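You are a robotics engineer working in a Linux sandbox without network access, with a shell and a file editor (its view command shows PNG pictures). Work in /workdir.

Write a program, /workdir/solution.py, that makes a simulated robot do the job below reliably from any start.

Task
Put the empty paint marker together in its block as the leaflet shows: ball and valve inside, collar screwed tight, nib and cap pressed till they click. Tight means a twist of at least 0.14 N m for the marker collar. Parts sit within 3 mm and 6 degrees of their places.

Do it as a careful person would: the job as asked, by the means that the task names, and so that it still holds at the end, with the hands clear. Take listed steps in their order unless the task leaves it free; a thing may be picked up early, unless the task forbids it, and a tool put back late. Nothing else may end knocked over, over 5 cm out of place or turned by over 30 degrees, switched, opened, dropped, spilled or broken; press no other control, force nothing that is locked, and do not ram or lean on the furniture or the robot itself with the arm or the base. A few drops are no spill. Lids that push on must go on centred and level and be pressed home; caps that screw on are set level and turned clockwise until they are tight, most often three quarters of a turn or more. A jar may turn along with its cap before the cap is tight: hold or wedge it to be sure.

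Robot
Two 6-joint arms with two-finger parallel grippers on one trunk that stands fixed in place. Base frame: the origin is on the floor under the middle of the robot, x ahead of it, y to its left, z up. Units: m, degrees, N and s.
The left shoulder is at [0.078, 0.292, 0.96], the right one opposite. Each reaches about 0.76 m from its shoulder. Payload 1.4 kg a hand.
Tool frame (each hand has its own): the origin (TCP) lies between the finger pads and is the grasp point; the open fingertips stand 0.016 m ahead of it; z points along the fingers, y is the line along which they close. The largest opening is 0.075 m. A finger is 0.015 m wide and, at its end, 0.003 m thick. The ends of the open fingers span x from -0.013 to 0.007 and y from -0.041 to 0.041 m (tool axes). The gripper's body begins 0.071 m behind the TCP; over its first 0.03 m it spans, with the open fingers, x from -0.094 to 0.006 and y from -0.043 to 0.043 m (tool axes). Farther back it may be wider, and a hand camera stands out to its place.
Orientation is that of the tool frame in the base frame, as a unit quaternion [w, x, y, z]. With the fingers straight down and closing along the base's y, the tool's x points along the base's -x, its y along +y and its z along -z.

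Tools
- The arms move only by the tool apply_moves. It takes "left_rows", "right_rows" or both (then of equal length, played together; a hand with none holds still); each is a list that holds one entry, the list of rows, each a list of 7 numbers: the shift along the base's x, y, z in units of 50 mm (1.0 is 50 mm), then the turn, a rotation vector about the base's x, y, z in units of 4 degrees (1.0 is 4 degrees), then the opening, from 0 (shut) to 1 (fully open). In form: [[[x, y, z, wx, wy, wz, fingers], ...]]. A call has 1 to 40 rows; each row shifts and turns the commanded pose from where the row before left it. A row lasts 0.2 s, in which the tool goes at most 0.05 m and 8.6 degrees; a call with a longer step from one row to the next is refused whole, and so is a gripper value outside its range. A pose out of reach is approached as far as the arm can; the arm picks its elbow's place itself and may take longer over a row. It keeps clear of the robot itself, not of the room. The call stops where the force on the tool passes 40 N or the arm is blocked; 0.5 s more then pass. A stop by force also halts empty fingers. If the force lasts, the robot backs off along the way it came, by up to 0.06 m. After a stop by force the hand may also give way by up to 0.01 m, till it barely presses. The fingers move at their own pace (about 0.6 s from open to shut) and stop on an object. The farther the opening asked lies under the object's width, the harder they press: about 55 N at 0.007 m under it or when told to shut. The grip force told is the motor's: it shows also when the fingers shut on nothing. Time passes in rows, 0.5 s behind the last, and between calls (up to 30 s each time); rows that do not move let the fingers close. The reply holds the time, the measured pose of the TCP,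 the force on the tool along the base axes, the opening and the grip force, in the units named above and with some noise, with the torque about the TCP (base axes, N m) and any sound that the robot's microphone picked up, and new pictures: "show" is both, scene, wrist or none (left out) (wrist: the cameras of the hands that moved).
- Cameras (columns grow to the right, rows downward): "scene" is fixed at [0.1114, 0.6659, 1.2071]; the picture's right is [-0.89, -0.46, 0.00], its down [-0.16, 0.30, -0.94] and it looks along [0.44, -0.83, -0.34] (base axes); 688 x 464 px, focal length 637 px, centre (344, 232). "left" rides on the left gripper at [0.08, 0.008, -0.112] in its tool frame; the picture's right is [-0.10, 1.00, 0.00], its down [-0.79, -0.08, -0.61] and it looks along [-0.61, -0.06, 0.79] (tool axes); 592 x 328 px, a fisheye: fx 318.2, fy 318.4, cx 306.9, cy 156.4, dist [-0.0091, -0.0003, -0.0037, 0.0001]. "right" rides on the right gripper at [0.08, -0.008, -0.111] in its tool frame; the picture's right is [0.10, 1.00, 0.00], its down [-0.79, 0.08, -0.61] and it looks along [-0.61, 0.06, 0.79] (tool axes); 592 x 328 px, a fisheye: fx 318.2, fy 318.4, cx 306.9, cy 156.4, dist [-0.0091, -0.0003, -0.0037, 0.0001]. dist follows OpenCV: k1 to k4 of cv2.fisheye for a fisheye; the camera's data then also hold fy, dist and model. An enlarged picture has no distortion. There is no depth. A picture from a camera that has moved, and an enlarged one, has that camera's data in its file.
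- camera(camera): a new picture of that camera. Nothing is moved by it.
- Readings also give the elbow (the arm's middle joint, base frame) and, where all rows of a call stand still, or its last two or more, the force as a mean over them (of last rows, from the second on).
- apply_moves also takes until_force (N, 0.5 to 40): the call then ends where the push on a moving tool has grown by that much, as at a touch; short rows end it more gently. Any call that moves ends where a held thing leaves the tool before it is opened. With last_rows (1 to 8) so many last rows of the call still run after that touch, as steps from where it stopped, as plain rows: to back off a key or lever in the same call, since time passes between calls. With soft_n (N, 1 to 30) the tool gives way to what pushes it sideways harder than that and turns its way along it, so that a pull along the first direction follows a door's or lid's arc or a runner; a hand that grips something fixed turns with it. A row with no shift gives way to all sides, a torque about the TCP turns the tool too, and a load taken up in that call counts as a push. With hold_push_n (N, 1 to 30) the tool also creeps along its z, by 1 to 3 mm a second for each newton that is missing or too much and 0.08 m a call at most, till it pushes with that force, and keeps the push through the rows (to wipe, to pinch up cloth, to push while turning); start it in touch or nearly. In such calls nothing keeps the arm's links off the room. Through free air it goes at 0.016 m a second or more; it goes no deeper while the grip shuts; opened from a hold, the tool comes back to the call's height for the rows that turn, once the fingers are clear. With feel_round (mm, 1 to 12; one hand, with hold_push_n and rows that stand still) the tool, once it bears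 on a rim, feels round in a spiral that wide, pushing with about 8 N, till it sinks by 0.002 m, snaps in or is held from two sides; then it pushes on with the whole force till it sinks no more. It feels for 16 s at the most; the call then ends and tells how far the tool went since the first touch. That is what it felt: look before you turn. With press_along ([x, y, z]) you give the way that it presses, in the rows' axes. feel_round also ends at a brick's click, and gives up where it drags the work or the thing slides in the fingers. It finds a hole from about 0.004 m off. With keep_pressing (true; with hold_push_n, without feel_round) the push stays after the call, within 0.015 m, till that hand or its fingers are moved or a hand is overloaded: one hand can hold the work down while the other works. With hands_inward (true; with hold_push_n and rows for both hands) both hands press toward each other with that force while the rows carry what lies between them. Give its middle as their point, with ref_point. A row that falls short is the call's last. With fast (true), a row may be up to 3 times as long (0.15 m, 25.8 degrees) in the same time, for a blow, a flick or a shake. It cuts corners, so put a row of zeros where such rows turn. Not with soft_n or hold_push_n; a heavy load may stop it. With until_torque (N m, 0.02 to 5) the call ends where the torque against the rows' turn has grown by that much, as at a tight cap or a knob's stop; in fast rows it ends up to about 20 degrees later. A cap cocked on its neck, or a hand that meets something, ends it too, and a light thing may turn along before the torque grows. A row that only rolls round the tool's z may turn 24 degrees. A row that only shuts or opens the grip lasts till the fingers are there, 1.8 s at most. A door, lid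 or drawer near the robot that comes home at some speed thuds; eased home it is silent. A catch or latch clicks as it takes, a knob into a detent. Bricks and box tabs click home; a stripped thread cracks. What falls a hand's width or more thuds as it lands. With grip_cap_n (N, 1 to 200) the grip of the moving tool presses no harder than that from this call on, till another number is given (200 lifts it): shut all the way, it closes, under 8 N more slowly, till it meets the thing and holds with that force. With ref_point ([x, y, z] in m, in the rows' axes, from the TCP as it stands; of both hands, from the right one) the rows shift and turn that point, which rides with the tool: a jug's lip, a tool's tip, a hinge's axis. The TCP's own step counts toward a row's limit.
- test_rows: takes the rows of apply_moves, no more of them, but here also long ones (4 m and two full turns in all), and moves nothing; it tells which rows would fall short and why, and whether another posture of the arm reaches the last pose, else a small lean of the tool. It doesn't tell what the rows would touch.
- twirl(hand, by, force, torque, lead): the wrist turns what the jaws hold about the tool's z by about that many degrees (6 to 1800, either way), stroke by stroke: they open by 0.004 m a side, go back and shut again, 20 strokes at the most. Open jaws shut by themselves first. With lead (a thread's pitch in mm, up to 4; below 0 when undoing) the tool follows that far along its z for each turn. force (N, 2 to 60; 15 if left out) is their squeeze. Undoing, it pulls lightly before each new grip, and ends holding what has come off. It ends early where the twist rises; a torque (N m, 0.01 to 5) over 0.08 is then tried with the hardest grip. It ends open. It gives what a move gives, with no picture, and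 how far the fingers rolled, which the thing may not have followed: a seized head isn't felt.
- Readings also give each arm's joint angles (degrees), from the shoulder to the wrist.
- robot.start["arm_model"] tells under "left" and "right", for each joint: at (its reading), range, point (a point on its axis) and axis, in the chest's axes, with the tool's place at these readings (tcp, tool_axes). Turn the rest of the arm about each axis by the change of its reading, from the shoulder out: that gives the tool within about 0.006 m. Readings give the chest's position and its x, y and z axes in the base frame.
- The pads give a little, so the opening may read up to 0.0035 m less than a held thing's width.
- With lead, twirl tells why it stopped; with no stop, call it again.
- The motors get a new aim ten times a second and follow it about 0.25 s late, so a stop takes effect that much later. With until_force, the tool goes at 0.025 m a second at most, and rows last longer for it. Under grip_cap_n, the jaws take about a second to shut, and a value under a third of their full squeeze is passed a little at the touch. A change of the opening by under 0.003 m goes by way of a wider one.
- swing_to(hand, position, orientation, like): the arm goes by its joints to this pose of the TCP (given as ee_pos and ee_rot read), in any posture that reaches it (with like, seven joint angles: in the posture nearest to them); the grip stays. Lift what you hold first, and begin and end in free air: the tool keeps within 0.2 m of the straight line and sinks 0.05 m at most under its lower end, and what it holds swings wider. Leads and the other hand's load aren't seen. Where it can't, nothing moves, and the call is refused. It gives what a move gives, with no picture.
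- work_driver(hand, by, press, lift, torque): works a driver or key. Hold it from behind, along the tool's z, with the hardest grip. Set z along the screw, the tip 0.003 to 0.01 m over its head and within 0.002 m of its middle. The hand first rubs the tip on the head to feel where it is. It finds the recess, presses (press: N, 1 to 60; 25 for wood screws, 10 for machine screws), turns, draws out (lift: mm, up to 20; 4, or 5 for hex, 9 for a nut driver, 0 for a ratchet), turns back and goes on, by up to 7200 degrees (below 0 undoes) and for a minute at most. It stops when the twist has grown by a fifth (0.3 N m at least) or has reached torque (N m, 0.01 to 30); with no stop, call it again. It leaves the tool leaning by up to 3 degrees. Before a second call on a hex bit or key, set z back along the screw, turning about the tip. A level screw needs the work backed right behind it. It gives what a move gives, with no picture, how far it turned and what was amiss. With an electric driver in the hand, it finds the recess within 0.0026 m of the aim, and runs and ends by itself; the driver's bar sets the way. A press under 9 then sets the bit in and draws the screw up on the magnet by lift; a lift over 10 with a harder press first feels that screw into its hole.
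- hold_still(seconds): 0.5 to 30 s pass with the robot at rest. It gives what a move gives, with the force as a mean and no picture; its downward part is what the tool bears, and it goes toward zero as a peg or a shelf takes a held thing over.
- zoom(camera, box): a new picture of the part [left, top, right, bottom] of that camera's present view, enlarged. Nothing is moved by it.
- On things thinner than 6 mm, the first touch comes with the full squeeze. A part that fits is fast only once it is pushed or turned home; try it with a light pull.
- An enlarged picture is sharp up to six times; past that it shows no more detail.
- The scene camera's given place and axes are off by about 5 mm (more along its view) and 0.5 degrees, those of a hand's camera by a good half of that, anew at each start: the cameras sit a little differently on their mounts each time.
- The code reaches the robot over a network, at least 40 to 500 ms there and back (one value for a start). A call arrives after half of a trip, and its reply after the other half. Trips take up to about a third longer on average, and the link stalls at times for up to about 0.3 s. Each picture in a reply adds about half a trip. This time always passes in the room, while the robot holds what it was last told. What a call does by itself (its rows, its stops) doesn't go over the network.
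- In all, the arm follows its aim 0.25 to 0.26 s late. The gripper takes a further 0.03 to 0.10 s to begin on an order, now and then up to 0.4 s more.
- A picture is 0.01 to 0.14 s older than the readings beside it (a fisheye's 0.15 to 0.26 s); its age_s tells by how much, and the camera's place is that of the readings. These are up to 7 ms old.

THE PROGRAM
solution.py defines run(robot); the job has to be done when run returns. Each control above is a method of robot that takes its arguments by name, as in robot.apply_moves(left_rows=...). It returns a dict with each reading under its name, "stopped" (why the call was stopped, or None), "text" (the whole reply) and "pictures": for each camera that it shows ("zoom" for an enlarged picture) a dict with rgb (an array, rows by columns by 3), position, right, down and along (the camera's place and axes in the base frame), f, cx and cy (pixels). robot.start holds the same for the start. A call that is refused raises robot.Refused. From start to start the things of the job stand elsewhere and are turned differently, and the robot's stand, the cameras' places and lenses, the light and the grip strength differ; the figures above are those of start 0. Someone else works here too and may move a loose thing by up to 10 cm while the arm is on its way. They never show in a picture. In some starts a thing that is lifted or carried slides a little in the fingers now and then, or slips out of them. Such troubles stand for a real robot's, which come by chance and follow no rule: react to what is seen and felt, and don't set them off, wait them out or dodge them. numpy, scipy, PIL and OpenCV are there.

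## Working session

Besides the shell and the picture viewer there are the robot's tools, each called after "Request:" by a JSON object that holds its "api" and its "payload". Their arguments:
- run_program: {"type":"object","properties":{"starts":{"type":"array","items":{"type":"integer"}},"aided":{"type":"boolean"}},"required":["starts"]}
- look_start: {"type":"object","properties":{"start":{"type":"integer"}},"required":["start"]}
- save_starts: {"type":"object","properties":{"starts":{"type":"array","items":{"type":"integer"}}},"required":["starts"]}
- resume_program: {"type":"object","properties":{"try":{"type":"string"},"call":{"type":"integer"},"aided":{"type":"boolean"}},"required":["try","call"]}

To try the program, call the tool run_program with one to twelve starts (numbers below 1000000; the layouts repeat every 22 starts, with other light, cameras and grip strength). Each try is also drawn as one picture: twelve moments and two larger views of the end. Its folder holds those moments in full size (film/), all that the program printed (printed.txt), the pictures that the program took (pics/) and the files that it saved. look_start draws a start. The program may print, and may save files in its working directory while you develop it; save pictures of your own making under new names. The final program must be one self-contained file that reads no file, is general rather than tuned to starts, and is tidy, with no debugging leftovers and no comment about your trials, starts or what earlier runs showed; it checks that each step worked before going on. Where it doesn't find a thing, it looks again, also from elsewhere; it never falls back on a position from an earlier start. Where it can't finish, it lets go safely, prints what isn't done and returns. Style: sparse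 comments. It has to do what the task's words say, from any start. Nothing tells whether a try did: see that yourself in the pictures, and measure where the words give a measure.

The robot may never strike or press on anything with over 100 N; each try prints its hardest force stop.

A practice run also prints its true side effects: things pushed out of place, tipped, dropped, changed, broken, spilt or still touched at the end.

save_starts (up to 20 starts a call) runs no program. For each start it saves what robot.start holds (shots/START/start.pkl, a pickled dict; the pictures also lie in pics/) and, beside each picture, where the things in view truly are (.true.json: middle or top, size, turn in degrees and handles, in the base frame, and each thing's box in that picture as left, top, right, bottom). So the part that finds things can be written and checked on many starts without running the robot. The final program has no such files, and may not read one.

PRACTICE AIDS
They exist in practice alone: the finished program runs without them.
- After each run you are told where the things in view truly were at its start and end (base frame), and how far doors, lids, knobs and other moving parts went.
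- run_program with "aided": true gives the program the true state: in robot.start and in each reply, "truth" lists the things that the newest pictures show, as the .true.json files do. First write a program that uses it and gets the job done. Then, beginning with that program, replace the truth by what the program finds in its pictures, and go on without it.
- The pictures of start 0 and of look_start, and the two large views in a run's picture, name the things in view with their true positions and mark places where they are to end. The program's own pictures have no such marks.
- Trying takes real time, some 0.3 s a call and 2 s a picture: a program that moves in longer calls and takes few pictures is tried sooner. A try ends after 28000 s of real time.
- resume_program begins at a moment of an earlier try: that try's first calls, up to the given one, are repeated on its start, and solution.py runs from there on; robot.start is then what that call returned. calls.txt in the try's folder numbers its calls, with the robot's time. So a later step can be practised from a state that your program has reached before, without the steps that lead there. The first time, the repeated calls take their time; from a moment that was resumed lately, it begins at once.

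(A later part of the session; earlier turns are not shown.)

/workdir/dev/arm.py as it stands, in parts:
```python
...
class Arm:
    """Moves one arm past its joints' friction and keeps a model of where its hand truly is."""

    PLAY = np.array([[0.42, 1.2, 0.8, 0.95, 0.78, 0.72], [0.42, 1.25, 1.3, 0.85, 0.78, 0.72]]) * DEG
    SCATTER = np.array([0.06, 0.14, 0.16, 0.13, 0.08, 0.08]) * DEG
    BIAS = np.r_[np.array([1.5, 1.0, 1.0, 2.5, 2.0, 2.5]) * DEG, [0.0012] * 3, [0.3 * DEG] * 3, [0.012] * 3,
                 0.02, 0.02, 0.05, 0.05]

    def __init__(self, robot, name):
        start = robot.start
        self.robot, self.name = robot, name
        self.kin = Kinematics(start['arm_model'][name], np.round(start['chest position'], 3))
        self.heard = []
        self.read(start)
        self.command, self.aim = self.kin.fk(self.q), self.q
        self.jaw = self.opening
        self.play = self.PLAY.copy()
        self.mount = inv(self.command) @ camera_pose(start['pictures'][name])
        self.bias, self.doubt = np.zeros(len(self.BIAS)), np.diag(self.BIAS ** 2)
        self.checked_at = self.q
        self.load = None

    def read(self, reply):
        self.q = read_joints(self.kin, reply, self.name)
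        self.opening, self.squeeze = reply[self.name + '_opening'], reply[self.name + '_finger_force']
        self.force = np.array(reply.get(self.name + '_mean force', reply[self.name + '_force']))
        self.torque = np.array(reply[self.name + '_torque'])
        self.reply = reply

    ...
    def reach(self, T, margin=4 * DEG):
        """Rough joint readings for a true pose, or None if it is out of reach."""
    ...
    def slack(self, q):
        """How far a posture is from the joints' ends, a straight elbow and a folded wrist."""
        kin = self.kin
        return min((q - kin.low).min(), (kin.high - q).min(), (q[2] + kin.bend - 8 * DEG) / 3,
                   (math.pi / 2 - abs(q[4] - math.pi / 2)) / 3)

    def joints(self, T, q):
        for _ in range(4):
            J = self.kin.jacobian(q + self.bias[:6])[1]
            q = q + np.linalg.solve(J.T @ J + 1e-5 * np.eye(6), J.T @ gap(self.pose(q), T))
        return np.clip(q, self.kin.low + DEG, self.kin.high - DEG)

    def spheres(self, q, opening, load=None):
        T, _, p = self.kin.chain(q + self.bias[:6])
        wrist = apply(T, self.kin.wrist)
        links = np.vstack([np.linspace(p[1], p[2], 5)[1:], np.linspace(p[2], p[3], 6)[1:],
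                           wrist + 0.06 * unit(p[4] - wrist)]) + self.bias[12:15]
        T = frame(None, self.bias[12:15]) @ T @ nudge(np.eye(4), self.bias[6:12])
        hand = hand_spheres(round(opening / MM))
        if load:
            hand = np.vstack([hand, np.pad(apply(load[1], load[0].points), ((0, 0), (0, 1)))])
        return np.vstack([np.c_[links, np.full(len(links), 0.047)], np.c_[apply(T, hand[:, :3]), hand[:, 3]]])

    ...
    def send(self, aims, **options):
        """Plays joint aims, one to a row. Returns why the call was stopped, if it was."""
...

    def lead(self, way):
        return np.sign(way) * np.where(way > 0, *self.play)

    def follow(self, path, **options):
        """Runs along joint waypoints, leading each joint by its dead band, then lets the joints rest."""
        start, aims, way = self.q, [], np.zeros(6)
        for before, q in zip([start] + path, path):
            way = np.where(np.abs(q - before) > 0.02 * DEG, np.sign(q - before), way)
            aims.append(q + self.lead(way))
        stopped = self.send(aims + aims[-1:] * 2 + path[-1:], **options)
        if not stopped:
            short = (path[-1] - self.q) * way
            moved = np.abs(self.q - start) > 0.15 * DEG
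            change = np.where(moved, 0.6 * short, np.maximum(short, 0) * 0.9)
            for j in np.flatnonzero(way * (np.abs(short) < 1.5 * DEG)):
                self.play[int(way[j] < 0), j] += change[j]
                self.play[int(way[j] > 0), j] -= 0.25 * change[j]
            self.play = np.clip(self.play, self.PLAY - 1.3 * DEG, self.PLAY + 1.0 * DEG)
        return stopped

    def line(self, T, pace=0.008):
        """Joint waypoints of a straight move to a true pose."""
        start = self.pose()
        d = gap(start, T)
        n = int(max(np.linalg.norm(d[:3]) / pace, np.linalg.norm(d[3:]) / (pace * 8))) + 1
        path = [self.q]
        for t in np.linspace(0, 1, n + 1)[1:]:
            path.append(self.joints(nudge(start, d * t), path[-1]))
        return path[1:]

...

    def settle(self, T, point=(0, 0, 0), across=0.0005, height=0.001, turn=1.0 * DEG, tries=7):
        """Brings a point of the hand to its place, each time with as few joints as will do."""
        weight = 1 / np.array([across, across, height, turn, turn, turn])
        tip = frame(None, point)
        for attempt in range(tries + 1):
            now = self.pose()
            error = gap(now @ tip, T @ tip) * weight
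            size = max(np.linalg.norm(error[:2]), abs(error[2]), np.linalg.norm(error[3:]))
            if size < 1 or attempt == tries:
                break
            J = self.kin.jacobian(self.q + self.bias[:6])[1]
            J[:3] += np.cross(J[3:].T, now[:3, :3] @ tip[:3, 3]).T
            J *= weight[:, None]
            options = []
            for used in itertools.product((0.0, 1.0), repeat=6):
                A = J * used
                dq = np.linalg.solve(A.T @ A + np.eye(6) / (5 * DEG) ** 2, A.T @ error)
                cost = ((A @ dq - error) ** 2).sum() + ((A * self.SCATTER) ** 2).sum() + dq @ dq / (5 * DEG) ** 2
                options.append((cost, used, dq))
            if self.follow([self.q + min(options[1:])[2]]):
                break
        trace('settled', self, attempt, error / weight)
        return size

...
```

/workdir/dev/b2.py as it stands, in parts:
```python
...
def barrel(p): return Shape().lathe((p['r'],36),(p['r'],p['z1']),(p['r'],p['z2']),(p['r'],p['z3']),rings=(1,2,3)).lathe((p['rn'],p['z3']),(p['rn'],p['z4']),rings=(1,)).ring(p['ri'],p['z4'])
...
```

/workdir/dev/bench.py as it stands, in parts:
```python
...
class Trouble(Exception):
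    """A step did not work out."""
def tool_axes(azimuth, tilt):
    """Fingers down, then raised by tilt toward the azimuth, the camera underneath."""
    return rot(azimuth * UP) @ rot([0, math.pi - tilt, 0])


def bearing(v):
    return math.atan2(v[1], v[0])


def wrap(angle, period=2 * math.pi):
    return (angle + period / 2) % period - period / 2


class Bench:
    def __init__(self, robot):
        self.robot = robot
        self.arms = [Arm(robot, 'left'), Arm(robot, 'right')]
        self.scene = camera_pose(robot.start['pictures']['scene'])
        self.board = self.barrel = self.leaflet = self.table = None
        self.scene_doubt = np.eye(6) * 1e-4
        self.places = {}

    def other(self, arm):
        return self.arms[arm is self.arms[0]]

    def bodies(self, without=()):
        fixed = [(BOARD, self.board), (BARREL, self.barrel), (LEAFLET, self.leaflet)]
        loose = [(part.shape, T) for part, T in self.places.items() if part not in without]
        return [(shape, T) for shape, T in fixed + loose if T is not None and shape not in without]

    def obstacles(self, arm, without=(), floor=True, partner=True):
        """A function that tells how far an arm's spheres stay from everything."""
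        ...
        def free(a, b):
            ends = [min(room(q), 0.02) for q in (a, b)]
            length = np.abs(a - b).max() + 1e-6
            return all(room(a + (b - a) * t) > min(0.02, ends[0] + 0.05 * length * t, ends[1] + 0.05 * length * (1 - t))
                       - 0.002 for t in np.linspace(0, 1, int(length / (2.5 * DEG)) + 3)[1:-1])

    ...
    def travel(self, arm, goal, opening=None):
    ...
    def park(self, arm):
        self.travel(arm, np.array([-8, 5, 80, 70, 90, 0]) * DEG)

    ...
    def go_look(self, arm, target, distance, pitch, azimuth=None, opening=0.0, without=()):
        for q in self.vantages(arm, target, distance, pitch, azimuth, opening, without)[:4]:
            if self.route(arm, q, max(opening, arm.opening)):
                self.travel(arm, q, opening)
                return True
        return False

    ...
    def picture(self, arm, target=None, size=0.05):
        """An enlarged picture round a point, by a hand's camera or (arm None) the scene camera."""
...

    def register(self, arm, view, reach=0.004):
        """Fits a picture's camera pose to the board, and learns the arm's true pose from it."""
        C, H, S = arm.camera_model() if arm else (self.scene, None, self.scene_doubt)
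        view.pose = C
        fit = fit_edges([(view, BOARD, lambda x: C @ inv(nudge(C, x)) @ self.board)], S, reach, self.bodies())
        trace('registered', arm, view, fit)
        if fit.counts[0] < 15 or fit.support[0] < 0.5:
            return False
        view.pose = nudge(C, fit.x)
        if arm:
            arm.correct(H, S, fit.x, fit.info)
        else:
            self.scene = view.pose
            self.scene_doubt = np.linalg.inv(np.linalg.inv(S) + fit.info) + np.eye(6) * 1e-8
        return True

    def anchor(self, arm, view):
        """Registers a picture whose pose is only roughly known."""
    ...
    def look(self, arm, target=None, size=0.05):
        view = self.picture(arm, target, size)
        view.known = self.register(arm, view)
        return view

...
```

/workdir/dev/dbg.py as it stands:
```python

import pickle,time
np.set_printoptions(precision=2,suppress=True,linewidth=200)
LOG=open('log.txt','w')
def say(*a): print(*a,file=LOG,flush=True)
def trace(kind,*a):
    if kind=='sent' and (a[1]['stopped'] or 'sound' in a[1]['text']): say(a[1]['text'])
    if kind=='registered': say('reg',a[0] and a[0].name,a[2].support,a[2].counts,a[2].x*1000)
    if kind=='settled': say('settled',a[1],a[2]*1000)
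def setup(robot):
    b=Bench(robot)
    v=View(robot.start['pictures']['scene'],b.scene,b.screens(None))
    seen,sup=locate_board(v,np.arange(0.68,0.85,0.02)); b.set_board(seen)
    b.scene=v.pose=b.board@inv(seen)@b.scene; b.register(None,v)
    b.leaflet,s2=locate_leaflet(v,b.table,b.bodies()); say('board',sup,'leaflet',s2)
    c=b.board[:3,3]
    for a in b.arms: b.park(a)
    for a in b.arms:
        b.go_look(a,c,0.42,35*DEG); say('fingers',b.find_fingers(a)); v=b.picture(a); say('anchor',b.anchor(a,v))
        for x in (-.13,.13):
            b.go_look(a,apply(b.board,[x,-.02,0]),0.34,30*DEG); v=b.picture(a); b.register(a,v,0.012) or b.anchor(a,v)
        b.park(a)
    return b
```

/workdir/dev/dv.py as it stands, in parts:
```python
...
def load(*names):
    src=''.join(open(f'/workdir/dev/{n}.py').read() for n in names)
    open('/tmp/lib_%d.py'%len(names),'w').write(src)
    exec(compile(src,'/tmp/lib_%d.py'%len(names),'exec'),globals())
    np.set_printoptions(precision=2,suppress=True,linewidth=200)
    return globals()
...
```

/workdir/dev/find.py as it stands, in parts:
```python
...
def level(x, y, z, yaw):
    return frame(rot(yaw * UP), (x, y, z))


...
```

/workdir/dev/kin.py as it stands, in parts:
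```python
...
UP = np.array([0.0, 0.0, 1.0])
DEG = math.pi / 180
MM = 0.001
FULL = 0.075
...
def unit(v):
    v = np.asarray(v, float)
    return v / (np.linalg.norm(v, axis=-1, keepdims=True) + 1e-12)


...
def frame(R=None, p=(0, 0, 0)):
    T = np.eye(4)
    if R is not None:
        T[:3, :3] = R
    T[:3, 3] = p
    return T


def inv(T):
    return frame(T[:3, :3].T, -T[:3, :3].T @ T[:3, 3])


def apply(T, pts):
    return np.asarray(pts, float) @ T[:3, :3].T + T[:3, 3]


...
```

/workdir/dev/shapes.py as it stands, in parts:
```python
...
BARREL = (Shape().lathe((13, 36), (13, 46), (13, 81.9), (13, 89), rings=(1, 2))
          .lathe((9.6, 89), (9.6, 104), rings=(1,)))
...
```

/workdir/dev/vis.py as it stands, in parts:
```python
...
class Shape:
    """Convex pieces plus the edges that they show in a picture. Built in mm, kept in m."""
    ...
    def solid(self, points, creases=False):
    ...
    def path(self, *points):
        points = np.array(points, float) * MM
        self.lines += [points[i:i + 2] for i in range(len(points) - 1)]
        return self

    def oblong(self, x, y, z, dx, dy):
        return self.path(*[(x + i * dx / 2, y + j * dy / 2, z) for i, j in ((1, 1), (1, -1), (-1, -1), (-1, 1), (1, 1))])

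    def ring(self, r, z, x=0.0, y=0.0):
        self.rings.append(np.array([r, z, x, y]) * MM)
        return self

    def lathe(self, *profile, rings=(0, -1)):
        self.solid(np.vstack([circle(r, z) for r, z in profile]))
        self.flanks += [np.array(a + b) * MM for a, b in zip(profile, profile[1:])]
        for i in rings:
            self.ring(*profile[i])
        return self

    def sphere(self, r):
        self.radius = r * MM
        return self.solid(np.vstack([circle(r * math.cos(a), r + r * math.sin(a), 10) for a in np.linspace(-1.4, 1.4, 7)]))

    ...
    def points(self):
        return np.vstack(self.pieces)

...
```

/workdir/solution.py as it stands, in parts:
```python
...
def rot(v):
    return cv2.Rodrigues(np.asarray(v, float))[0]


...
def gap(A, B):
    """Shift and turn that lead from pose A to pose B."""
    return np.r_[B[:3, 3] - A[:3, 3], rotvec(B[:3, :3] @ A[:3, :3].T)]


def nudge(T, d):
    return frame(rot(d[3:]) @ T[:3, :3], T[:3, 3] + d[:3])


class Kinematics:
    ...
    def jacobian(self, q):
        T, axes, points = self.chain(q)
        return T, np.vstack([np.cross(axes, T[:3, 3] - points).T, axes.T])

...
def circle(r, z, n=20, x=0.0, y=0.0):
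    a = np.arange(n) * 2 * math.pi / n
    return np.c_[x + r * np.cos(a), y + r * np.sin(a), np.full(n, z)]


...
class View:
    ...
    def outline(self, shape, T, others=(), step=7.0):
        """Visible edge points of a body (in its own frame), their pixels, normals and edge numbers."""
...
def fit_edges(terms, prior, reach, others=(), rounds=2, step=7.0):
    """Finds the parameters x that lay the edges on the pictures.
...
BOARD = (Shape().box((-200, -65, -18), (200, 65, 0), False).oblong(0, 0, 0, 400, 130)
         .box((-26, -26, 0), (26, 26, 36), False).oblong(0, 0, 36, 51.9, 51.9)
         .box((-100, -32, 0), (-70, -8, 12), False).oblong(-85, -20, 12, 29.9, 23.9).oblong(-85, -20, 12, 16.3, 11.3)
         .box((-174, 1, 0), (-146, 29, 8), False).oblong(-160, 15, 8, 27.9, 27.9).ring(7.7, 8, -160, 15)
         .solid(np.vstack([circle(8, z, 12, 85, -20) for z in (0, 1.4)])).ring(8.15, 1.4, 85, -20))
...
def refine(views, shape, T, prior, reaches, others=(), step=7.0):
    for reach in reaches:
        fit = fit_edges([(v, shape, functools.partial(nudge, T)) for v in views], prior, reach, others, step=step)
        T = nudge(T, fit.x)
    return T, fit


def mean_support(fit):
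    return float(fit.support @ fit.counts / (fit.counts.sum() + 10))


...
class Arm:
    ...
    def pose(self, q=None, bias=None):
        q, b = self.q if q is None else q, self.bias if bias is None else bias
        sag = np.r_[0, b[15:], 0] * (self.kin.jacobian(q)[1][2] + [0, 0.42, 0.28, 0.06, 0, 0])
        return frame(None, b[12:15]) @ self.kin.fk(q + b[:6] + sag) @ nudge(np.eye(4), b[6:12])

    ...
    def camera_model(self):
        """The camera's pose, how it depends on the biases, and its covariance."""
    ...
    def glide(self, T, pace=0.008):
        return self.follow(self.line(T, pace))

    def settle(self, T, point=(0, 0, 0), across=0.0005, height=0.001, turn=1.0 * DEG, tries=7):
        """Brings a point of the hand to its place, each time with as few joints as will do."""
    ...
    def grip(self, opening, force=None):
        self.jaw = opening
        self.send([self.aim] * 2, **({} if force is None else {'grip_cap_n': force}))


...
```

```bash
cd /workdir && cat runs/010_start0/log.txt
```

```text
1 4 1 mean [ 0.07 -1.82  2.65 -1.96 -0.57 -0.57] same [0.03 1.06 2.41 1.26 0.13 0.09] all [0.22 0.91 2.   1.07 0.21 0.14]
1 4 5 mean [-0.3  -1.46  1.33 -1.05 -0.64 -0.44] same [0.07 0.25 0.32 0.13 0.18 0.06] all [0.08 0.31 0.49 0.37 0.15 0.05]
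creep [ 0.03  0.   -0.02 -0.02  0.02  0.07]
-1 4 1 mean [-0.08  2.07 -0.77  0.8   0.78  0.55] same [0.03 0.22 0.6  0.56 0.19 0.14] all [0.11 0.56 1.   0.55 0.15 0.15]
-1 4 5 mean [ 0.39  1.95 -1.16  1.4   0.77  0.65] same [0.12 0.31 0.44 0.35 0.12 0.05] all [0.16 0.38 0.6  0.32 0.22 0.11]
creep [-0.02 -0.05  0.05 -0.02 -0.   -0.08]
pulse 0.60 [0.1  0.14 0.28 0.08 0.11 0.09]
pulse 0.75 [ 0.01 -0.01  0.03  0.07 -0.    0.  ]
pulse 0.90 [ 0.02  0.    0.   -0.   -0.01 -0.03]
pulse 1.05 [ 0.03 -0.02  0.29  0.12  0.01  0.01]
pulse 1.20 [ 0.01  0.04  0.06  0.02 -0.    0.  ]
pulse 1.35 [ 0.01 -0.01  0.13  0.08  0.07  0.  ]
pulse 1.50 [0.   0.02 0.39 0.21 0.14 0.08]
pulse 1.65 [0.09 0.02 0.57 0.42 0.17 0.13]
pulse 1.80 [-0.06  0.28  1.02  0.58  0.21  0.28]
pulse 1.95 [-0.03  0.47  1.42  0.79  0.15  0.21]
pulse 2.10 [0.01 0.25 0.89 0.49 0.16 0.18]
pulse 2.25 [-0.06  0.61  1.85  0.9   0.21  0.28]
pulse -0.60 [ 0.05  0.01 -0.06 -0.09 -0.01 -0.02]
pulse -0.75 [-0.1  -0.01 -0.08 -0.01 -0.08  0.01]
pulse -0.90 [-0.02  0.05  0.06  0.02  0.   -0.  ]
pulse -1.05 [-0.04 -0.    0.45  0.04  0.02 -0.01]
pulse -1.20 [-0.07 -0.02 -0.04 -0.04 -0.01 -0.02]
pulse -1.35 [-0.02  0.03  0.59  0.09  0.02  0.03]
pulse -1.50 [-0.04 -0.02  0.01  0.01 -0.02 -0.01]
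pulse -1.65 [0.06 0.04 0.3  0.07 0.01 0.02]
pulse -1.80 [-0.   -0.04 -0.09 -0.08  0.07 -0.03]
pulse -1.95 [-0.02 -0.01 -0.18 -0.03  0.11  0.01]
pulse -2.10 [-0.05  0.01 -0.32 -0.06  0.    0.08]
pulse -2.25 [0.05 0.02 0.09 0.1  0.11 0.21]
1 4 1 mean [-0.3  -1.2   1.46 -1.09 -0.67 -0.72] same [0.15 0.32 0.21 0.13 0.07 0.11] all [0.15 0.27 0.32 0.3  0.1  0.09]
1 4 5 mean [-0.33 -1.02  1.33 -1.   -0.53 -0.7 ] same [0.14 0.1  0.32 0.31 0.08 0.08] all [0.12 0.18 0.31 0.26 0.09 0.09]
creep [ 0.01  0.02 -0.11  0.06  0.    0.02]
-1 4 1 mean [ 0.34  1.4  -0.53  0.83  0.8   0.85] same [0.12 0.27 0.48 0.27 0.11 0.1 ] all [0.21 0.21 0.39 0.24 0.14 0.17]
-1 4 5 mean [ 0.36  1.65 -1.1   1.03  0.6   0.74] same [0.12 0.16 0.24 0.22 0.12 0.11] all [0.1  0.2  0.24 0.17 0.13 0.13]
creep [-0.01 -0.04  0.04  0.    0.   -0.01]
pulse 0.60 [ 0.05  0.08 -0.08 -0.11  0.07  0.09]
pulse 0.75 [ 0.01  0.    0.   -0.   -0.    0.  ]
pulse 0.90 [ 0.09  0.01  0.   -0.01  0.01  0.02]
pulse 1.05 [ 0.02 -0.01  0.01 -0.   -0.03 -0.02]
pulse 1.20 [-0.01  0.    0.   -0.    0.   -0.  ]
pulse 1.35 [ 0.02 -0.    0.01  0.    0.1   0.  ]
pulse 1.50 [-0.03  0.03  0.05  0.03  0.03  0.01]
pulse 1.65 [ 0.08  0.07  0.03 -0.01  0.16  0.09]
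pulse 1.80 [-0.01  0.22  0.29  0.2   0.02  0.03]
pulse 1.95 [-0.02  0.41  0.6   0.38  0.14  0.1 ]
pulse 2.10 [0.04 0.38 0.28 0.14 0.25 0.18]
pulse 2.25 [-0.01  0.63  0.6   0.2   0.32  0.2 ]
pulse -0.60 [ 0.06 -0.07 -0.02 -0.02 -0.02  0.02]
pulse -0.75 [ 0.05  0.03 -0.01  0.03  0.01  0.01]
pulse -0.90 [ 0.02  0.03  0.01 -0.    0.08 -0.03]
pulse -1.05 [-0.03  0.01 -0.   -0.    0.03  0.02]
pulse -1.20 [-0.08 -0.01 -0.01  0.01 -0.01 -0.02]
pulse -1.35 [0.05 0.01 0.   0.02 0.12 0.01]
pulse -1.50 [ 0.03 -0.02  0.01 -0.01  0.18  0.07]
pulse -1.65 [-0.07  0.03  0.27  0.11  0.09  0.02]
pulse -1.80 [-0.13 -0.02  0.31  0.2   0.18 -0.07]
pulse -1.95 [-0.01  0.03  0.29  0.1   0.22 -0.01]
pulse -2.10 [0.09 0.1  0.4  0.2  0.09 0.09]
pulse -2.25 [0.05 0.27 0.74 0.47 0.31 0.22]
```

```bash
cd /workdir && python - <<'EOF'
s=open('dev/arm.py').read()
a=s.index("    def lead(self"); b=s.index("    def line(self")
s=s[:a]+'''    def lead(self, way):
        """How far each joint's aim has to run ahead of it to move it that way, or to leave it at rest."""
        ahead, behind = self.play
        return (ahead - behind + np.sign(way) * (ahead + behind)) / 2

    def follow(self, path, **options):
        """Runs along joint waypoints, leading each joint by its dead band, then lets the joints rest."""
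        start, aims, way = self.q, [], np.zeros(6)
        for before, q in zip([start] + path, path):
            way = np.where(np.abs(q - before) > 0.02 * DEG, np.sign(q - before), way)
            aims.append(q + self.lead(way))
        stopped = self.send(aims + aims[-1:] * 2 + [path[-1] + self.lead(0)], **options)
        if not stopped:
            short = np.clip((path[-1] - self.q) * way, -0.6 * DEG, 0.6 * DEG)
            for j in np.flatnonzero((path[-1] - start) * way > 0.5 * DEG):
                self.play[int(way[j] < 0), j] += 0.35 * short[j]
            self.play = np.clip(self.play, 0.4 * self.PLAY, 1.6 * self.PLAY)
        return stopped

    def tap(self, dq):
        """Shifts joints by less than their dead band, with one short pulse."""
        start, rest, side = self.q, self.lead(0), (np.int8(dq < 0), np.arange(6))
        self.send([start + rest + (self.lead(dq) - rest) * self.kick[side] + 1.3 * dq, start + rest])
        share = np.clip((self.q - start) / (dq + 1e-9), 0, 2.5)
        self.kick[side] = np.clip(self.kick[side] + (dq != 0) * 0.13 * (1 - share), 0.9, 3.0)

'''+s[b:]
s=s.replace("[[0.42, 1.2, 0.8, 0.95, 0.78, 0.72], [0.42, 1.25, 1.3, 0.85, 0.78, 0.72]]","[[0.38, 1.2, 0.8, 0.95, 0.7, 0.65], [0.38, 1.55, 1.3, 1.0, 0.7, 0.7]]")
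s=s.replace("        self.play = self.PLAY.copy()\n","        self.play, self.kick = self.PLAY.copy(), np.tile([2.4, 1.6, 1.5, 1.5, 1.6, 1.65], (2, 1))\n")
s=s.replace("""            if self.follow([self.q + min(options[1:])[2]]):
                break
""","""            dq = min(options[1:])[2]
            if np.abs(dq).max() < 0.7 * DEG and abs(dq[0]) < 0.15 * DEG:
                self.tap(dq)
            elif self.follow([self.q + dq]):
                break
""")
s=s.replace("tries=7","tries=12").replace("turn=1.0 * DEG","turn=1.5 * DEG")
s=s.replace("[0.06, 0.14, 0.16, 0.13, 0.08, 0.08]","[0.07, 0.12, 0.14, 0.09, 0.06, 0.06]")
s=s.replace("np.pad(apply(load[1], load[0].points)","np.pad(apply(load[1], load[0].shape.points[::2])")
open('dev/arm.py','w').write(s)
s=open('dev/shapes.py').read()
s+='''

class Part:
    """A loose part: origin in its foot, z up as it sits in the marker. Figures in mm and degrees."""

    def __init__(self, name, shape, waist, widths, lean, entry, seat):
        self.name, self.shape = name, shape
        self.length = shape.points[:, 2].max()
        self.middle = self.length / 2 * UP
        self.waist, self.widths, self.lean = waist * MM, np.array(widths) * MM, lean * DEG
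        self.entry, self.seat = entry * MM, seat * MM


BALL = Part('ball', Shape().sphere(5.5), waist=5.5, widths=(11, 11), lean=0, entry=104, seat=2)
VALVE = Part('valve', Shape().lathe((4.8, 0), (7.1, 4), (7.1, 22), rings=(0, 1)).lathe((9.6, 22), (9.6, 24))
             .lathe((6, 24), (6, 33), rings=(1,)).lathe((3.5, 33), (3.5, 34.5)),
             waist=23, widths=(19.2, 19.2), lean=82, entry=104, seat=82)
COLLAR = Part('collar', Shape().lathe((13.1, 0), (13.5, 1), (13.5, 19), (13, 20.1), rings=(0, 2, 3)).ring(10.4, 0)
              .lathe((11.3, 20.1), (10.87, 45)).oblong(0, 0, 45, 15.8, 10.8),
              waist=33, widths=(22.2, 22.2), lean=95, entry=106, seat=90)
NIB = Part('nib', Shape().solid([(i * x, j * y, z) for x, y, z in ((6, 3.5, 0), (7.5, 5, 1.5), (7.5, 5, 31), (7.5, 3.6, 34))
                                 for i in (-1, 1) for j in (-1, 1)], creases=True),
           waist=28, widths=(15, 10), lean=90, entry=135, seat=116.5)
CAP = Part('cap', Shape().lathe((13.8, 0), (13.72, 45.5), (12.6, 48)).ring(11.8, 0),
           waist=33, widths=(27.5, 27.5), lean=90, entry=151, seat=110)
PARTS = BALL, VALVE, COLLAR, NIB, CAP
'''
open('dev/shapes.py','w').write(s)
EOF
cat > dev/plan.py <<'EOF'


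# ---------------------------------------------------------------- choosing grasps

Grasp = collections.namedtuple('Grasp', 'arm hold width gape away')
PINCHES = (((0, 0, 0.009), 0.0), ((0, 0, 0.0122), 1.0), ((0.0025, 0, 0.0125), 1.5), ((-0.003, 0, 0.0125), 1.5))


def holding(height, yaw, tilt, pinch=PINCHES[0][0]):
    """The tool's pose in the frame of a part that it pinches at that height."""
    return frame(tool_axes(yaw, tilt), height * UP) @ frame(None, -np.array(pinch))


def shifted(T, d):
    return frame(None, d) @ T


def strain(arm, T):
    """A cost for the posture at a pose: small in the middle of the arm's reach, infinite outside."""
    q = arm.reach(T, 3 * DEG)
    return math.inf if q is None else (6 * DEG / arm.slack(q)) ** 2 + 0.3 * (q[4] - math.pi / 2) ** 2 + 0.15 * q[5] ** 2


def level_frame(part, T):
    """The same place, with a round part's x axis turned as far up as it goes."""
    if part is BALL:
        return frame(None, apply(T, part.waist * UP) - part.waist * UP)
    if part is NIB or abs(T[2, 2]) > 0.9:
        return T
    y = unit(np.cross(T[:3, 2], UP))
    return frame(np.c_[np.cross(y, T[:3, 2]), y, T[:3, 2]], T[:3, 3])


def holds(part, T):
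    """(cost, tool pose in the part's frame, width) of the grasps that leave the part's foot free."""
    base = inv(T) @ level_frame(part, T)
    for yaw, tilt, (pinch, cost) in itertools.product(np.arange(0, 360, 90 if part is NIB else 15),
                                                      np.arange(-50, 96, 5), PINCHES):
        hold = base @ holding(part.waist, yaw * DEG, tilt * DEG, pinch)
        yield cost + ((tilt - 22) / 45) ** 2, hold, part.widths[int(yaw % 180 == 0)]


class Planner:
    def __init__(self, bench):
        self.bench = bench

    def way_in(self, arm, T, width, rooms):
        """The opening and the direction with which the hand can come to a grasp, and a cost for tightness."""
        room, floor = rooms[arm]
        for spare, away in itertools.product((0.016, 0.009), (unit(UP - T[:3, 2]), UP, -T[:3, 2])):
            gape, least = min(width + spare, FULL), 1.0
            for d in (0, 0.012, 0.03, 0.06 / max(away[2], 0.6)):
                q = arm.reach(shifted(T, d * away), 2 * DEG)
                if q is None:
                    break
                spheres = arm.spheres(arm.joints(T, q) if d == 0 else q, gape)
                spheres[:, 3] += np.clip(0.1 * (np.linalg.norm(spheres[:, :3] - T[:3, 3], axis=1) - 0.03), 0, 0.006)
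                least = min(least, room(spheres))
                if least < 0.0015 or floor(spheres) < 0.0003:
                    break
            else:
                return gape, away, 0.004 / min(least, 0.01) + (spare < 0.01)
        return None

    def rooms(self, part):
        return {arm: [self.bench.obstacles(arm, [part], floor, False) for floor in (False, True)]
                for arm in self.bench.arms}

    def best(self, options, check):
        """The cheapest of (cost, ...) options once check has added its own cost or refused."""
        best = math.inf, None
        for cost, *option in sorted(options, key=lambda o: o[0])[:1500]:
            if cost + 0.4 >= best[0]:
                break
            extra, result = check(*option) or (math.inf, None)
            best = min(best, (cost + extra, result), key=lambda b: b[0])
        return best

    def goals(self, part):
        """Poses in which the part enters the marker."""
        yaws = self.bench.slot + np.array([0, math.pi]) if part is NIB else np.arange(0, 360, 15) * DEG
        return [level(*apply(self.bench.barrel, part.entry * UP), yaw) for yaw in yaws]

    def delivery(self, arm, part, hold, room):
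        def check(goal):
            least = 1.0
            for rise in (0, 0.03, -min(part.entry - part.seat, part.waist + 0.01)):
                q = arm.reach(shifted(goal @ hold, rise * UP), 2 * DEG)
                if q is None:
                    return None
                least = min(least, room(arm.spheres(q, 0.04)))
            return (0.008 / min(least, 0.02), goal) if least > 0.008 else None
        return self.best([(strain(arm, shifted(goal @ hold, 0.01 * UP)), goal) for goal in self.goals(part)], check)

    def grasp(self, part, T):
        """The best grasp with which the part can be both picked up and put in, and its cost."""
        bench, rooms, known, options = self.bench, self.rooms(part), {}, []
        beside = {arm: bench.obstacles(arm, [part, BARREL, *bench.fitted], True, False) for arm in bench.arms}
        for cost, hold, width in holds(part, T):
            tool = T @ hold
            if tool[2, 2] > -0.3 or abs(tool[2, 1]) > 0.6:
                continue
            for arm in bench.arms:
                total = cost + 8 * tool[2, 1] ** 2 + strain(arm, tool)
                if total < math.inf:
                    key = arm, *hold[2, :3].round(2), *hold[0, :3].round(2) * (part is NIB)
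                    if key not in known:
                        known[key] = self.delivery(arm, part, hold, beside[arm])[0]
                    options.append((total + known[key], arm, hold, width))

        def check(arm, hold, width):
            way = self.way_in(arm, T @ hold, width, rooms)
            return way and (way[2], Grasp(arm, hold, width, *way[:2]))
        return self.best(options, check)
EOF
sed -i 's/        self.places = {}/        self.places, self.fitted, self.slot = {}, [], 0.0/' dev/bench.py
cat shots/9/pics/000_scene.true.json | head -c 900; echo; python - <<'EOF'
import json,glob
for s in range(22):
    TR={}
    for k in (s,s+22):
      for f in glob.glob(f'/workdir/shots/{k}/pics/*.true.json'):
        d=json.load(open(f))
        for t in (d if isinstance(d,list) else d['things']): TR[t['name']]=t
    print(s,len(TR),[(n.split()[-1],t['centre'],t['yaw'],t['tilt']) for n,t in TR.items() if t['tilt']>20 and 'ball' not in n])
EOF
```

```text
{"time_s": 0.0, "things": [{"name": "mixing ball", "centre": [0.575, -0.012, 0.763], "size": [0.011, 0.011, 0.011], "yaw": -111.0, "tilt": 0, "foot_top_z": [0.758, 0.769], "box": [188, 394, 197, 403]}, {"name": "marker valve", "centre": [0.485, -0.148, 0.748], "size": [0.019, 0.019, 0.034], "yaw": -161.0, "tilt": 82, "foot_top_z": [0.735, 0.762], "box": [218, 326, 241, 339]}, {"name": "marker collar", "centre": [0.426, 0.084, 0.753], "size": [0.027, 0.027, 0.045], "yaw": -126.0, "tilt": 96, "foot_top_z": [0.732, 0.773], "box": [316, 399, 358, 431]}, {"name": "felt nib", "centre": [0.355, -0.02, 0.757], "size": [0.015, 0.01, 0.034], "yaw": 90.0, "tilt": 0, "foot_top_z": [0.74, 0.774], "box": [344, 336, 355, 363]}, {"name": "jumbo marker cap", "centre": [0.231, -0.113, 0.754], "size": [0.028, 0.028, 0.048], "yaw":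 40.0, "tilt": 90, "foot_top_z": [0.734, 0.773], "box": [375, 286, 409, 310]}
0 7 []
1 7 []
2 7 [('collar', [0.674, -0.161, 0.753], -87.0, 95)]
3 8 [('nib', [0.427, -0.023, 0.747], -179.0, 90)]
4 6 [('collar', [0.454, 0.163, 0.753], 98.0, 95)]
5 8 [('collar', [0.496, -0.177, 0.753], 29.0, 96), ('nib', [0.407, 0.024, 0.745], -135.0, 90), ('cap', [0.623, -0.032, 0.753], -138.0, 90)]
6 8 []
7 4 []
8 8 [('collar', [0.663, -0.057, 0.753], -117.0, 95)]
9 8 [('valve', [0.485, -0.148, 0.748], -161.0, 82), ('collar', [0.426, 0.084, 0.753], -126.0, 96), ('cap', [0.231, -0.113, 0.754], 40.0, 90)]
10 8 []
11 7 [('cap', [0.398, 0.128, 0.753], 91.0, 90)]
12 8 [('collar', [0.348, 0.009, 0.753], 58.0, 95), ('nib', [0.325, -0.01, 0.745], 110.0, 90)]
13 8 [('collar', [0.529, 0.148, 0.753], 140.0, 95)]
14 7 []
15 6 [('collar', [0.459, -0.088, 0.753], 89.0, 95), ('cap', [0.524, -0.301, 0.753], -173.0, 90)]
16 8 [('valve', [0.475, 0.222, 0.748], -167.0, 82), ('cap', [0.506, -0.236, 0.754], -11.0, 90)]
17 7 []
18 8 []
19 7 []
20 8 [('cap', [0.526, 0.214, 0.754], -50.0, 90)]
21 8 [('collar', [0.628, 0.017, 0.753], 135.0, 95), ('cap', [0.422, -0.057, 0.753], 139.0, 90)]
```

```bash
cd /workdir && python - <<'EOF'
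s=open('dev/shapes.py').read()
s=s.replace("lean, entry, seat):","lean, entry, seat, base=None):").replace("self.name, self.shape = name, shape","self.name, self.shape, self.base = name, shape, base")
s=s.replace(".oblong(0, 0, 45, 15.8, 10.8),",",")
s=s.replace("entry=135, seat=116.5)","entry=45, seat=26.5, base=COLLAR)").replace("entry=151, seat=110)","entry=61, seat=20, base=COLLAR)")
s+="SLOT = Shape().oblong(0, 0, 45, 15.8, 10.8)\n"
open('dev/shapes.py','w').write(s)
s=open('dev/plan.py').read()
s=s.replace("""        yaws = self.bench.slot + np.array([0, math.pi]) if part is NIB else np.arange(0, 360, 15) * DEG
        return [level(*apply(self.bench.barrel, part.entry * UP), yaw) for yaw in yaws]""","""        base = self.bench.base(part)
        return [base @ level(0, 0, part.entry, yaw * DEG) for yaw in range(0, 360, 180 if part is NIB else 15)]""")
open('dev/plan.py','w').write(s)
s=open('dev/bench.py').read()
s=s.replace("self.places, self.fitted, self.slot = {}, [], 0.0","self.places, self.fitted = {}, []")
s=s.replace("""    def bodies(self""","""    def base(self, part):
        return self.places[part.base] if part.base else self.barrel

    def bodies(self""")
open('dev/bench.py','w').write(s)
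EOF
cat > dev/job.py <<'EOF'


# ---------------------------------------------------------------- the job

RESTING = [0.004, 0.004, 0.0002, 0.003, 0.003, 0.2]


class Job:
    def __init__(self, robot, bench):
        self.robot, self.bench, self.planner = robot, bench, Planner(bench)

    def go(self, arm, T, opening=None):
        q = arm.reach(T, 0.0)
        if q is None:
            raise Trouble(f'a pose is out of the {arm.name} arm\'s reach')
        self.bench.travel(arm, arm.joints(T, q), opening)

    def recheck(self, arm, part):
        bench = self.bench
        bench.look(arm)
        view = bench.look(arm, apply(bench.places[part], part.middle), 0.042)
        T, fit = refine([view], part.shape, bench.places[part], RESTING, (0.004, 0.001), bench.bodies())
        trace('fitted', 'recheck', [view], part.shape, bench.places[part], T, fit)
        if mean_support(fit) < 0.4:
            raise Trouble(f'the {part.name} is no longer where it was')
        bench.places[part] = T

    def pick(self, part, grasp):
        bench, arm = self.bench, grasp.arm
        bench.park(bench.other(arm))
        far = 0.06 / max(grasp.away[2], 0.6) * grasp.away
        self.go(arm, shifted(bench.places[part] @ grasp.hold, far), grasp.gape)
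        self.recheck(arm, part)
        arm.glide(shifted(bench.places[part] @ grasp.hold, 0.015 * grasp.away))
        self.recheck(arm, part)
        T = bench.places[part] @ grasp.hold
        arm.glide(T, 0.003)
        arm.settle(T, (0, 0, 0.012), 0.0008, 0.0008)
        arm.grip(0.0, 12)
        if abs(arm.opening + 0.001 - grasp.width) > 0.003:
            raise Trouble(f'the fingers missed the {part.name}')
        arm.grip(0.0, 15 if part is BALL else 35)
        trace('note', 'gripped', part.name, arm.opening, arm.squeeze)
        arm.load = part, inv(arm.pose()) @ bench.places.pop(part)
        arm.glide(shifted(arm.pose(), 0.015 * UP), 0.004)
        arm.glide(shifted(T, far))

    def sight(self, arm, watcher, part):
        bench = self.bench
        base = bench.base(part)
        views = []
        for eye in (arm, watcher):
            bench.look(eye)
            views.append(bench.look(eye, apply(base, (part.entry - 0.008) * UP), 0.055))
        held = arm.pose() @ arm.load[1]
        T, fit = refine(views, BARREL, bench.barrel, [0.001] * 3 + [0.02, 0.02, 1e-4], (0.003, 0.001), bench.bodies() + [(part.shape, held)])
        trace('fitted', 'barrel', views, BARREL, bench.barrel, T, fit)
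        bench.barrel = T
        if part.base:
            T, fit = refine(views, COLLAR.shape, base, [0.001] * 3 + [0.02, 0.02, 1e-4], (0.003, 0.001), bench.bodies() + [(part.shape, held)])
            trace('fitted', 'base', views, COLLAR.shape, base, T, fit)
            bench.places[COLLAR] = T
        T, fit = refine(views, part.shape, held, [0.003] * 3 + [0.1 * (part is not BALL) + 1e-4] * 2 + [0.1 * (part is NIB) + 1e-4], (0.005, 0.002, 0.001), bench.bodies())
        trace('fitted', 'held', views, part.shape, held, T, fit)
        arm.load = part, inv(arm.pose()) @ T

    def bring(self, arm, part):
        bench, watcher = self.bench, self.bench.other(arm)
        goal = self.planner.delivery(arm, part, inv(arm.load[1]), bench.obstacles(arm, [BARREL, *bench.fitted], True, False))[1]
        goal = inv(bench.base(part)) @ goal

        def above(height):
            return bench.base(part) @ shifted(goal, height * UP) @ inv(arm.load[1])
        self.go(arm, above(0.03))
        arm.glide(above(0.008))
        spot = apply(bench.base(part), (part.entry - 0.02) * UP)
        own = bearing(spot - apply(arm.pose(), arm.mount[:3, 3]))
        side = min((own + 90 * DEG, own - 90 * DEG), key=lambda a: abs(wrap(a - bearing(spot - watcher.kin.point[0]))))
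        bench.go_look(watcher, spot, 0.24, 60 * DEG, side, without=[BARREL, *bench.fitted])
        self.sight(arm, watcher, part)
        arm.glide(above(0.003), 0.002)
        self.sight(arm, watcher, part)
        arm.settle(above(0.002), arm.load[1][:3, 3], 0.0005, 0.001)
        return above
EOF
cat >> dev/dbg.py <<'EOF'
N=[0]; SENT=[]
def draw(view,bodies,col=(0,255,0)):
    im=(255*(view.rgb/255.)**.7).astype(np.uint8)
    for s,T in bodies:
        for u in view.outline(s,T,bodies,6)[1]: cv2.circle(im,tuple(np.round(u).astype(int)),1,col,-1)
    return im
_trace=trace
def trace(kind,*a):
    if kind=='registered' and a[2].support[0]>.6 and np.abs(a[2].x[:3]).max()<.0015: return
    _trace(kind,*a)
    if kind=='sent': SENT.append((a[0].name,a[0].q,a[0].aim,a[0].force,a[0].torque,a[0].kin.jacobian(a[0].q)[1]))
    if kind=='note': say(*a)
    if kind=='fitted':
        tag,views,shape,T0,T,fit=a; N[0]+=1
        say('fit',N[0],tag,gap(T0,T)*[1e3,1e3,1e3,57,57,57],fit.support,fit.counts)
        cv2.imwrite(f'f{N[0]:03d}_{tag}.jpg',np.hstack([cv2.resize(draw(v,[(shape,T)]),(592,592))[::-1,::-1,::-1] for v in views]))
def from_truth(b,robot):
    TR={t['name']:t for t in robot.start['truth']}; B=TR['marker filling board']
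    W=b.board@inv(level(*B['centre'][:2],.758,B['yaw']*DEG))
    for p in PARTS:
        t=[t for n,t in TR.items() if n.endswith(p.name)][0]
        b.places[p]=W@level(*t['centre'][:2],t['foot_top_z'][0],t['yaw']*DEG)
EOF
cat > dev/e6.py <<'EOF'
def run(robot):
  try: go(robot)
  finally: pickle.dump(SENT,open('sent.pkl','wb'))
def go(robot):
    b=setup(robot); from_truth(b,robot); J=Job(robot,b)
    for part in PARTS[:3]:
        t=time.process_time(); cost,g=J.planner.grasp(part,b.places[part]); say('##',part.name,cost,time.process_time()-t,g.arm.name,g.hold[:3].ravel(),g.gape,g.away)
        J.pick(part,g); a=g.arm; w=b.other(a)
        above=J.bring(a,part)
        def where(): 
            T=inv(b.base(part))@a.pose()@a.load[1]; return T[:3,3]*1000,T[:2,2]*57,a.force
        say('at',*where())
        for d in dict(ball=(),valve=(-1,-4,-7,-10,-12),collar=(-1,-4,-7,-10,-13,-16))[part.name]:
            a.glide(above(d*MM),0.001); say('down',d,*where())
        spot=apply(b.barrel,[0,0,.1]); b.picture(w,spot,.05)
        a.grip(g.width+.012); a.load=None; b.picture(w,spot,.05)
        b.fitted.append(part); b.places[part]=b.barrel@frame(None,part.seat*UP)
        if part is not COLLAR: a.glide(shifted(a.pose(),.04*UP))
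    # hold barrel
    room=b.obstacles(w,[BARREL,*b.fitted]); opts=[]
    for yaw in range(0,360,10):
        for tilt in range(40,80,5):
            T=b.barrel@holding(.058,yaw*DEG,tilt*DEG); c=strain(w,T)
            if c<9:
                r=min(room(w.spheres(w.joints(shifted(T,-d*T[:3,2]),w.reach(T,0)),.045)) for d in (0,.04)); opts.append((c+.05/max(r,1e-4),r,yaw,tilt,T))
    o=min(opts); say('hold',o[:4]); T=o[4]
    J.go(w,shifted(T,-.05*T[:3,2]),.045); b.look(w); w.glide(T,.005); b.look(w); w.settle(T,(0,0,.009),.0006,.003); w.grip(0,45); say(w.opening,w.squeeze)
    b.picture(None,spot,.15)
    P0=a.pose(); c=b.barrel[:3,3]
    def turned(d,dz=0): return frame(rot(-d*DEG*UP),c+dz*UP)@frame(None,-c)@P0
    ok=[d for d in range(-120,121,10) if a.reach(turned(d)) is not None]
    room=b.obstacles(a,[BARREL,*b.fitted]); say([(d,round(room(a.spheres(a.reach(turned(d)),.035))*1000)) for d in ok])
    ok=[d for d in ok if room(a.spheres(a.reach(turned(d)),.035))>0.003]; lo,hi=max(min(ok),-40),min(max(ok),40)
    def arc(d0,d1,step,dz=0):
        path=[a.q]
        for d in np.linspace(d0,d1,int(abs(d1-d0)/step)+2)[1:]: path.append(a.joints(turned(d,dz),path[-1]))
        return path[1:]
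    now=0
    for stroke in range(8):
        a.follow(arc(now,lo,4)); a.settle(turned(lo),(0,0,.009),.001,.0015); now=lo
        a.grip(0,25); b.picture(w,spot,.04)
        while now<hi:
            path=arc(now,now+10,2,-.004); way=path[-1]-path[0]; now+=10
            a.send([q+a.lead(way) for q in path+path[-1:]])
            say('turn',stroke,now,gap(turned(now),a.pose())*[1e3,1e3,1e3,57,57,57],a.force,a.torque,w.force,w.torque)
            if a.torque[2]>.45: break
        if a.torque[2]>.45: break
        a.send([a.q]); P0[2,3]=a.pose()[2,3]
        a.grip(.036)
    b.picture(w,spot,.04); a.send([a.q]); a.grip(.04); w.grip(.045)
    a.glide(shifted(a.pose(),.05*UP)); w.glide(shifted(T,-.04*T[:3,2])); b.picture(w,spot,.05)
EOF
cat dev/{kin,vis,shapes,find,arm,bench,plan,job,dbg,e6}.py > solution.py
```

```text
(no output)
```

Request:
{"api": "run_program", "payload": {"starts": [0], "aided": true}}

```text
start 0: the program crashed; ended at 60 s after 32 calls; force stops 0; side effects: none; picture: runs/011_start0/film.png
truly, at the start (base frame, m): mixing ball middle [0.538, 0.167, 0.763], turned -108.0 degrees; marker valve middle [0.582, 0.169, 0.775], turned 52.0 degrees; marker collar middle [0.481, 0.163, 0.762], turned 114.0 degrees; felt nib middle [0.498, 0.032, 0.775], turned -74.0 degrees; jumbo marker cap middle [0.53, -0.098, 0.782], turned -72.0 degrees; empty marker barrel middle [0.56, 0.04, 0.81], turned -90.0 degrees; marker filling board middle [0.56, 0.04, 0.767], turned -90.0 degrees
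truly, at the end (base frame, m): mixing ball middle [0.538, 0.167, 0.763], turned -108.0 degrees; marker valve middle [0.582, 0.169, 0.775], turned 52.0 degrees; marker collar middle [0.481, 0.163, 0.762], turned 114.0 degrees; felt nib middle [0.498, 0.032, 0.775], turned -74.0 degrees; jumbo marker cap middle [0.53, -0.098, 0.782], turned -72.0 degrees; empty marker barrel middle [0.56, 0.04, 0.81], turned -90.0 degrees; marker filling board middle [0.56, 0.04, 0.767], turned -90.0 degrees; paint marker leaflet middle [0.784, -0.032, 0.873], turned -80.0 degrees
Traceback (most recent call last):
  File "solution.py", line 1174, in run
    try: go(robot)
         ~~^^^^^^^
  File "solution.py", line 1180, in go
    J.pick(part,g); a=g.arm; w=b.other(a)
    ~~~~~~^^^^^^^^
  File "solution.py", line 1076, in pick
    self.recheck(arm, part)
    ~~~~~~~~~~~~^^^^^^^^^^^
  File "solution.py", line 1068, in recheck
    raise Trouble(f'the {part.name} is no longer where it was')
<run_path>.Trouble: the ball is no longer where it was
```

```bash
cd /workdir && cat runs/011_start0/log.txt
```

```text
board 0.866839816576269 leaflet 0.7772415410646808
fingers True
anchor True
reg left [0.91] [130.] [-0.79  0.5  -2.42  6.37  4.87 -0.14]
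fingers True
anchor True
reg right [0.84] [213.] [-1.17 -2.02 -1.02 -2.47  2.14  0.71]
reg right [0.86] [237.] [-0.03  2.39  0.46  0.04 -1.72  3.46]
## ball 2.2480010341612484 2.9224263729999995 left [ 0.04 -1.   -0.04  0.   -0.71 -0.06  0.71 -0.01 -0.71  0.   -0.71  0.01] 0.027 [-0.37  0.1   0.92]
reg left [0.49] [229.] [ 1.9   0.41  0.21  0.58 -6.46 -1.51]
reg left [0.27] [179.] [ 5.29 -2.53 -2.77 -6.18  1.99 -0.13]
fit 1 recheck [ 0.35 -0.48 -0.    0.    0.    0.  ] [0.27] [32.]
```

```bash
cd /workdir && python - <<'EOF'
s=open('dev/bench.py').read()
a=s.index("    def register("); b=s.index("        view.pose = nudge(C, fit.x)")
s=s[:a]+'''    def register(self, arm, view):
        """Fits a picture's camera pose to the board, and learns the arm's true pose from it."""
        C, H, S = arm.camera_model() if arm else (self.scene, None, self.scene_doubt)
        view.pose = C
        ray = C[:3, :3] @ unit(np.r_[view.size / 2 - view.centre, view.f])
        lever = np.c_[np.eye(3), np.cross(np.eye(3), ray * (C[2, 3] - self.table) / max(-ray[2], 0.4)).T]
        spread = math.sqrt(np.linalg.eigvalsh(lever @ S @ lever.T)[-1]) + 0.0004
        fits = []
        for wide in (3, 6, 10):
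            fits.append(fit_edges([(view, BOARD, lambda x: C @ inv(nudge(C, x)) @ self.board)], S, wide * spread,
                                  self.bodies(), 2 + (wide * spread > 0.005)))
            if fits[-1].support[0] > 0.75 or fits[-1].counts[0] < 60:
                break
        fit = max(fits, key=mean_support)
        trace('registered', arm, view, fit)
        if mean_support(fit) < 0.52:
            return False
'''+s[b:]
open('dev/bench.py','w').write(s)
s=open('dev/dbg.py').read()
s=s.replace("""        for x in (-.13,.13):
            b.go_look(a,apply(b.board,[x,-.02,0]),0.34,30*DEG); v=b.picture(a); b.register(a,v,0.012) or b.anchor(a,v)""","""        for x,d,p,t in ((-.12,.34,30,-30),(.12,.34,30,30),(0,.27,60,30),(0,.27,55,-30)):
            b.go_look(a,apply(b.board,[x,-.02,0]),d,p*DEG,bearing(c-a.kin.point[0])+t*DEG,without=[BOARD,BARREL]); v=b.picture(a); b.register(a,v) or b.anchor(a,v)""")
open('dev/dbg.py','w').write(s)
EOF
cat dev/{kin,vis,shapes,find,arm,bench,plan,job,dbg,e6}.py > solution.py
```

```text
(no output)
```

Request:
{"api": "run_program", "payload": {"starts": [0], "aided": true}}

```text
start 0: the program crashed; ended at 246 s after 151 calls; force stops 0; side effects: none; picture: runs/012_start0/film.png
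truly, at the start (base frame, m): mixing ball middle [0.538, 0.167, 0.763], turned -108.0 degrees; marker valve middle [0.582, 0.169, 0.775], turned 52.0 degrees; marker collar middle [0.481, 0.163, 0.762], turned 114.0 degrees; felt nib middle [0.498, 0.032, 0.775], turned -74.0 degrees; jumbo marker cap middle [0.53, -0.098, 0.782], turned -72.0 degrees; empty marker barrel middle [0.56, 0.04, 0.81], turned -90.0 degrees; marker filling board middle [0.56, 0.04, 0.767], turned -90.0 degrees
truly, at the end (base frame, m): marker valve middle [0.56, 0.039, 0.857], turned 39.0 degrees; marker collar middle [0.566, 0.036, 0.879], turned 116.0 degrees; felt nib middle [0.498, 0.032, 0.775], turned -74.0 degrees; jumbo marker cap middle [0.53, -0.098, 0.782], turned -72.0 degrees; empty marker barrel middle [0.56, 0.04, 0.81], turned -90.0 degrees; marker filling board middle [0.56, 0.04, 0.767], turned -90.0 degrees; paint marker leaflet middle [0.784, -0.032, 0.873], turned -80.0 degrees
Traceback (most recent call last):
  File "solution.py", line 1183, in run
    try: go(robot)
         ~~^^^^^^^
  File "solution.py", line 1208, in go
    J.go(w,shifted(T,-.05*T[:3,2]),.045); b.look(w); w.glide(T,.005); b.look(w); w.settle(T,(0,0,.009),.0006,.003); w.grip(0,45); say(w.opening,w.squeeze)
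    ~~~~^^^^^^^^^^^^^^^^^^^^^^^^^^^^^^^^
  File "solution.py", line 1068, in go
    self.bench.travel(arm, arm.joints(T, q), opening)
    ~~~~~~~~~~~~~~~~~^^^^^^^^^^^^^^^^^^^^^^^^^^^^^^^^
  File "solution.py", line 803, in travel
    raise Trouble(f'no clear way for the {arm.name} arm')
<run_path>.Trouble: no clear way for the right arm
```

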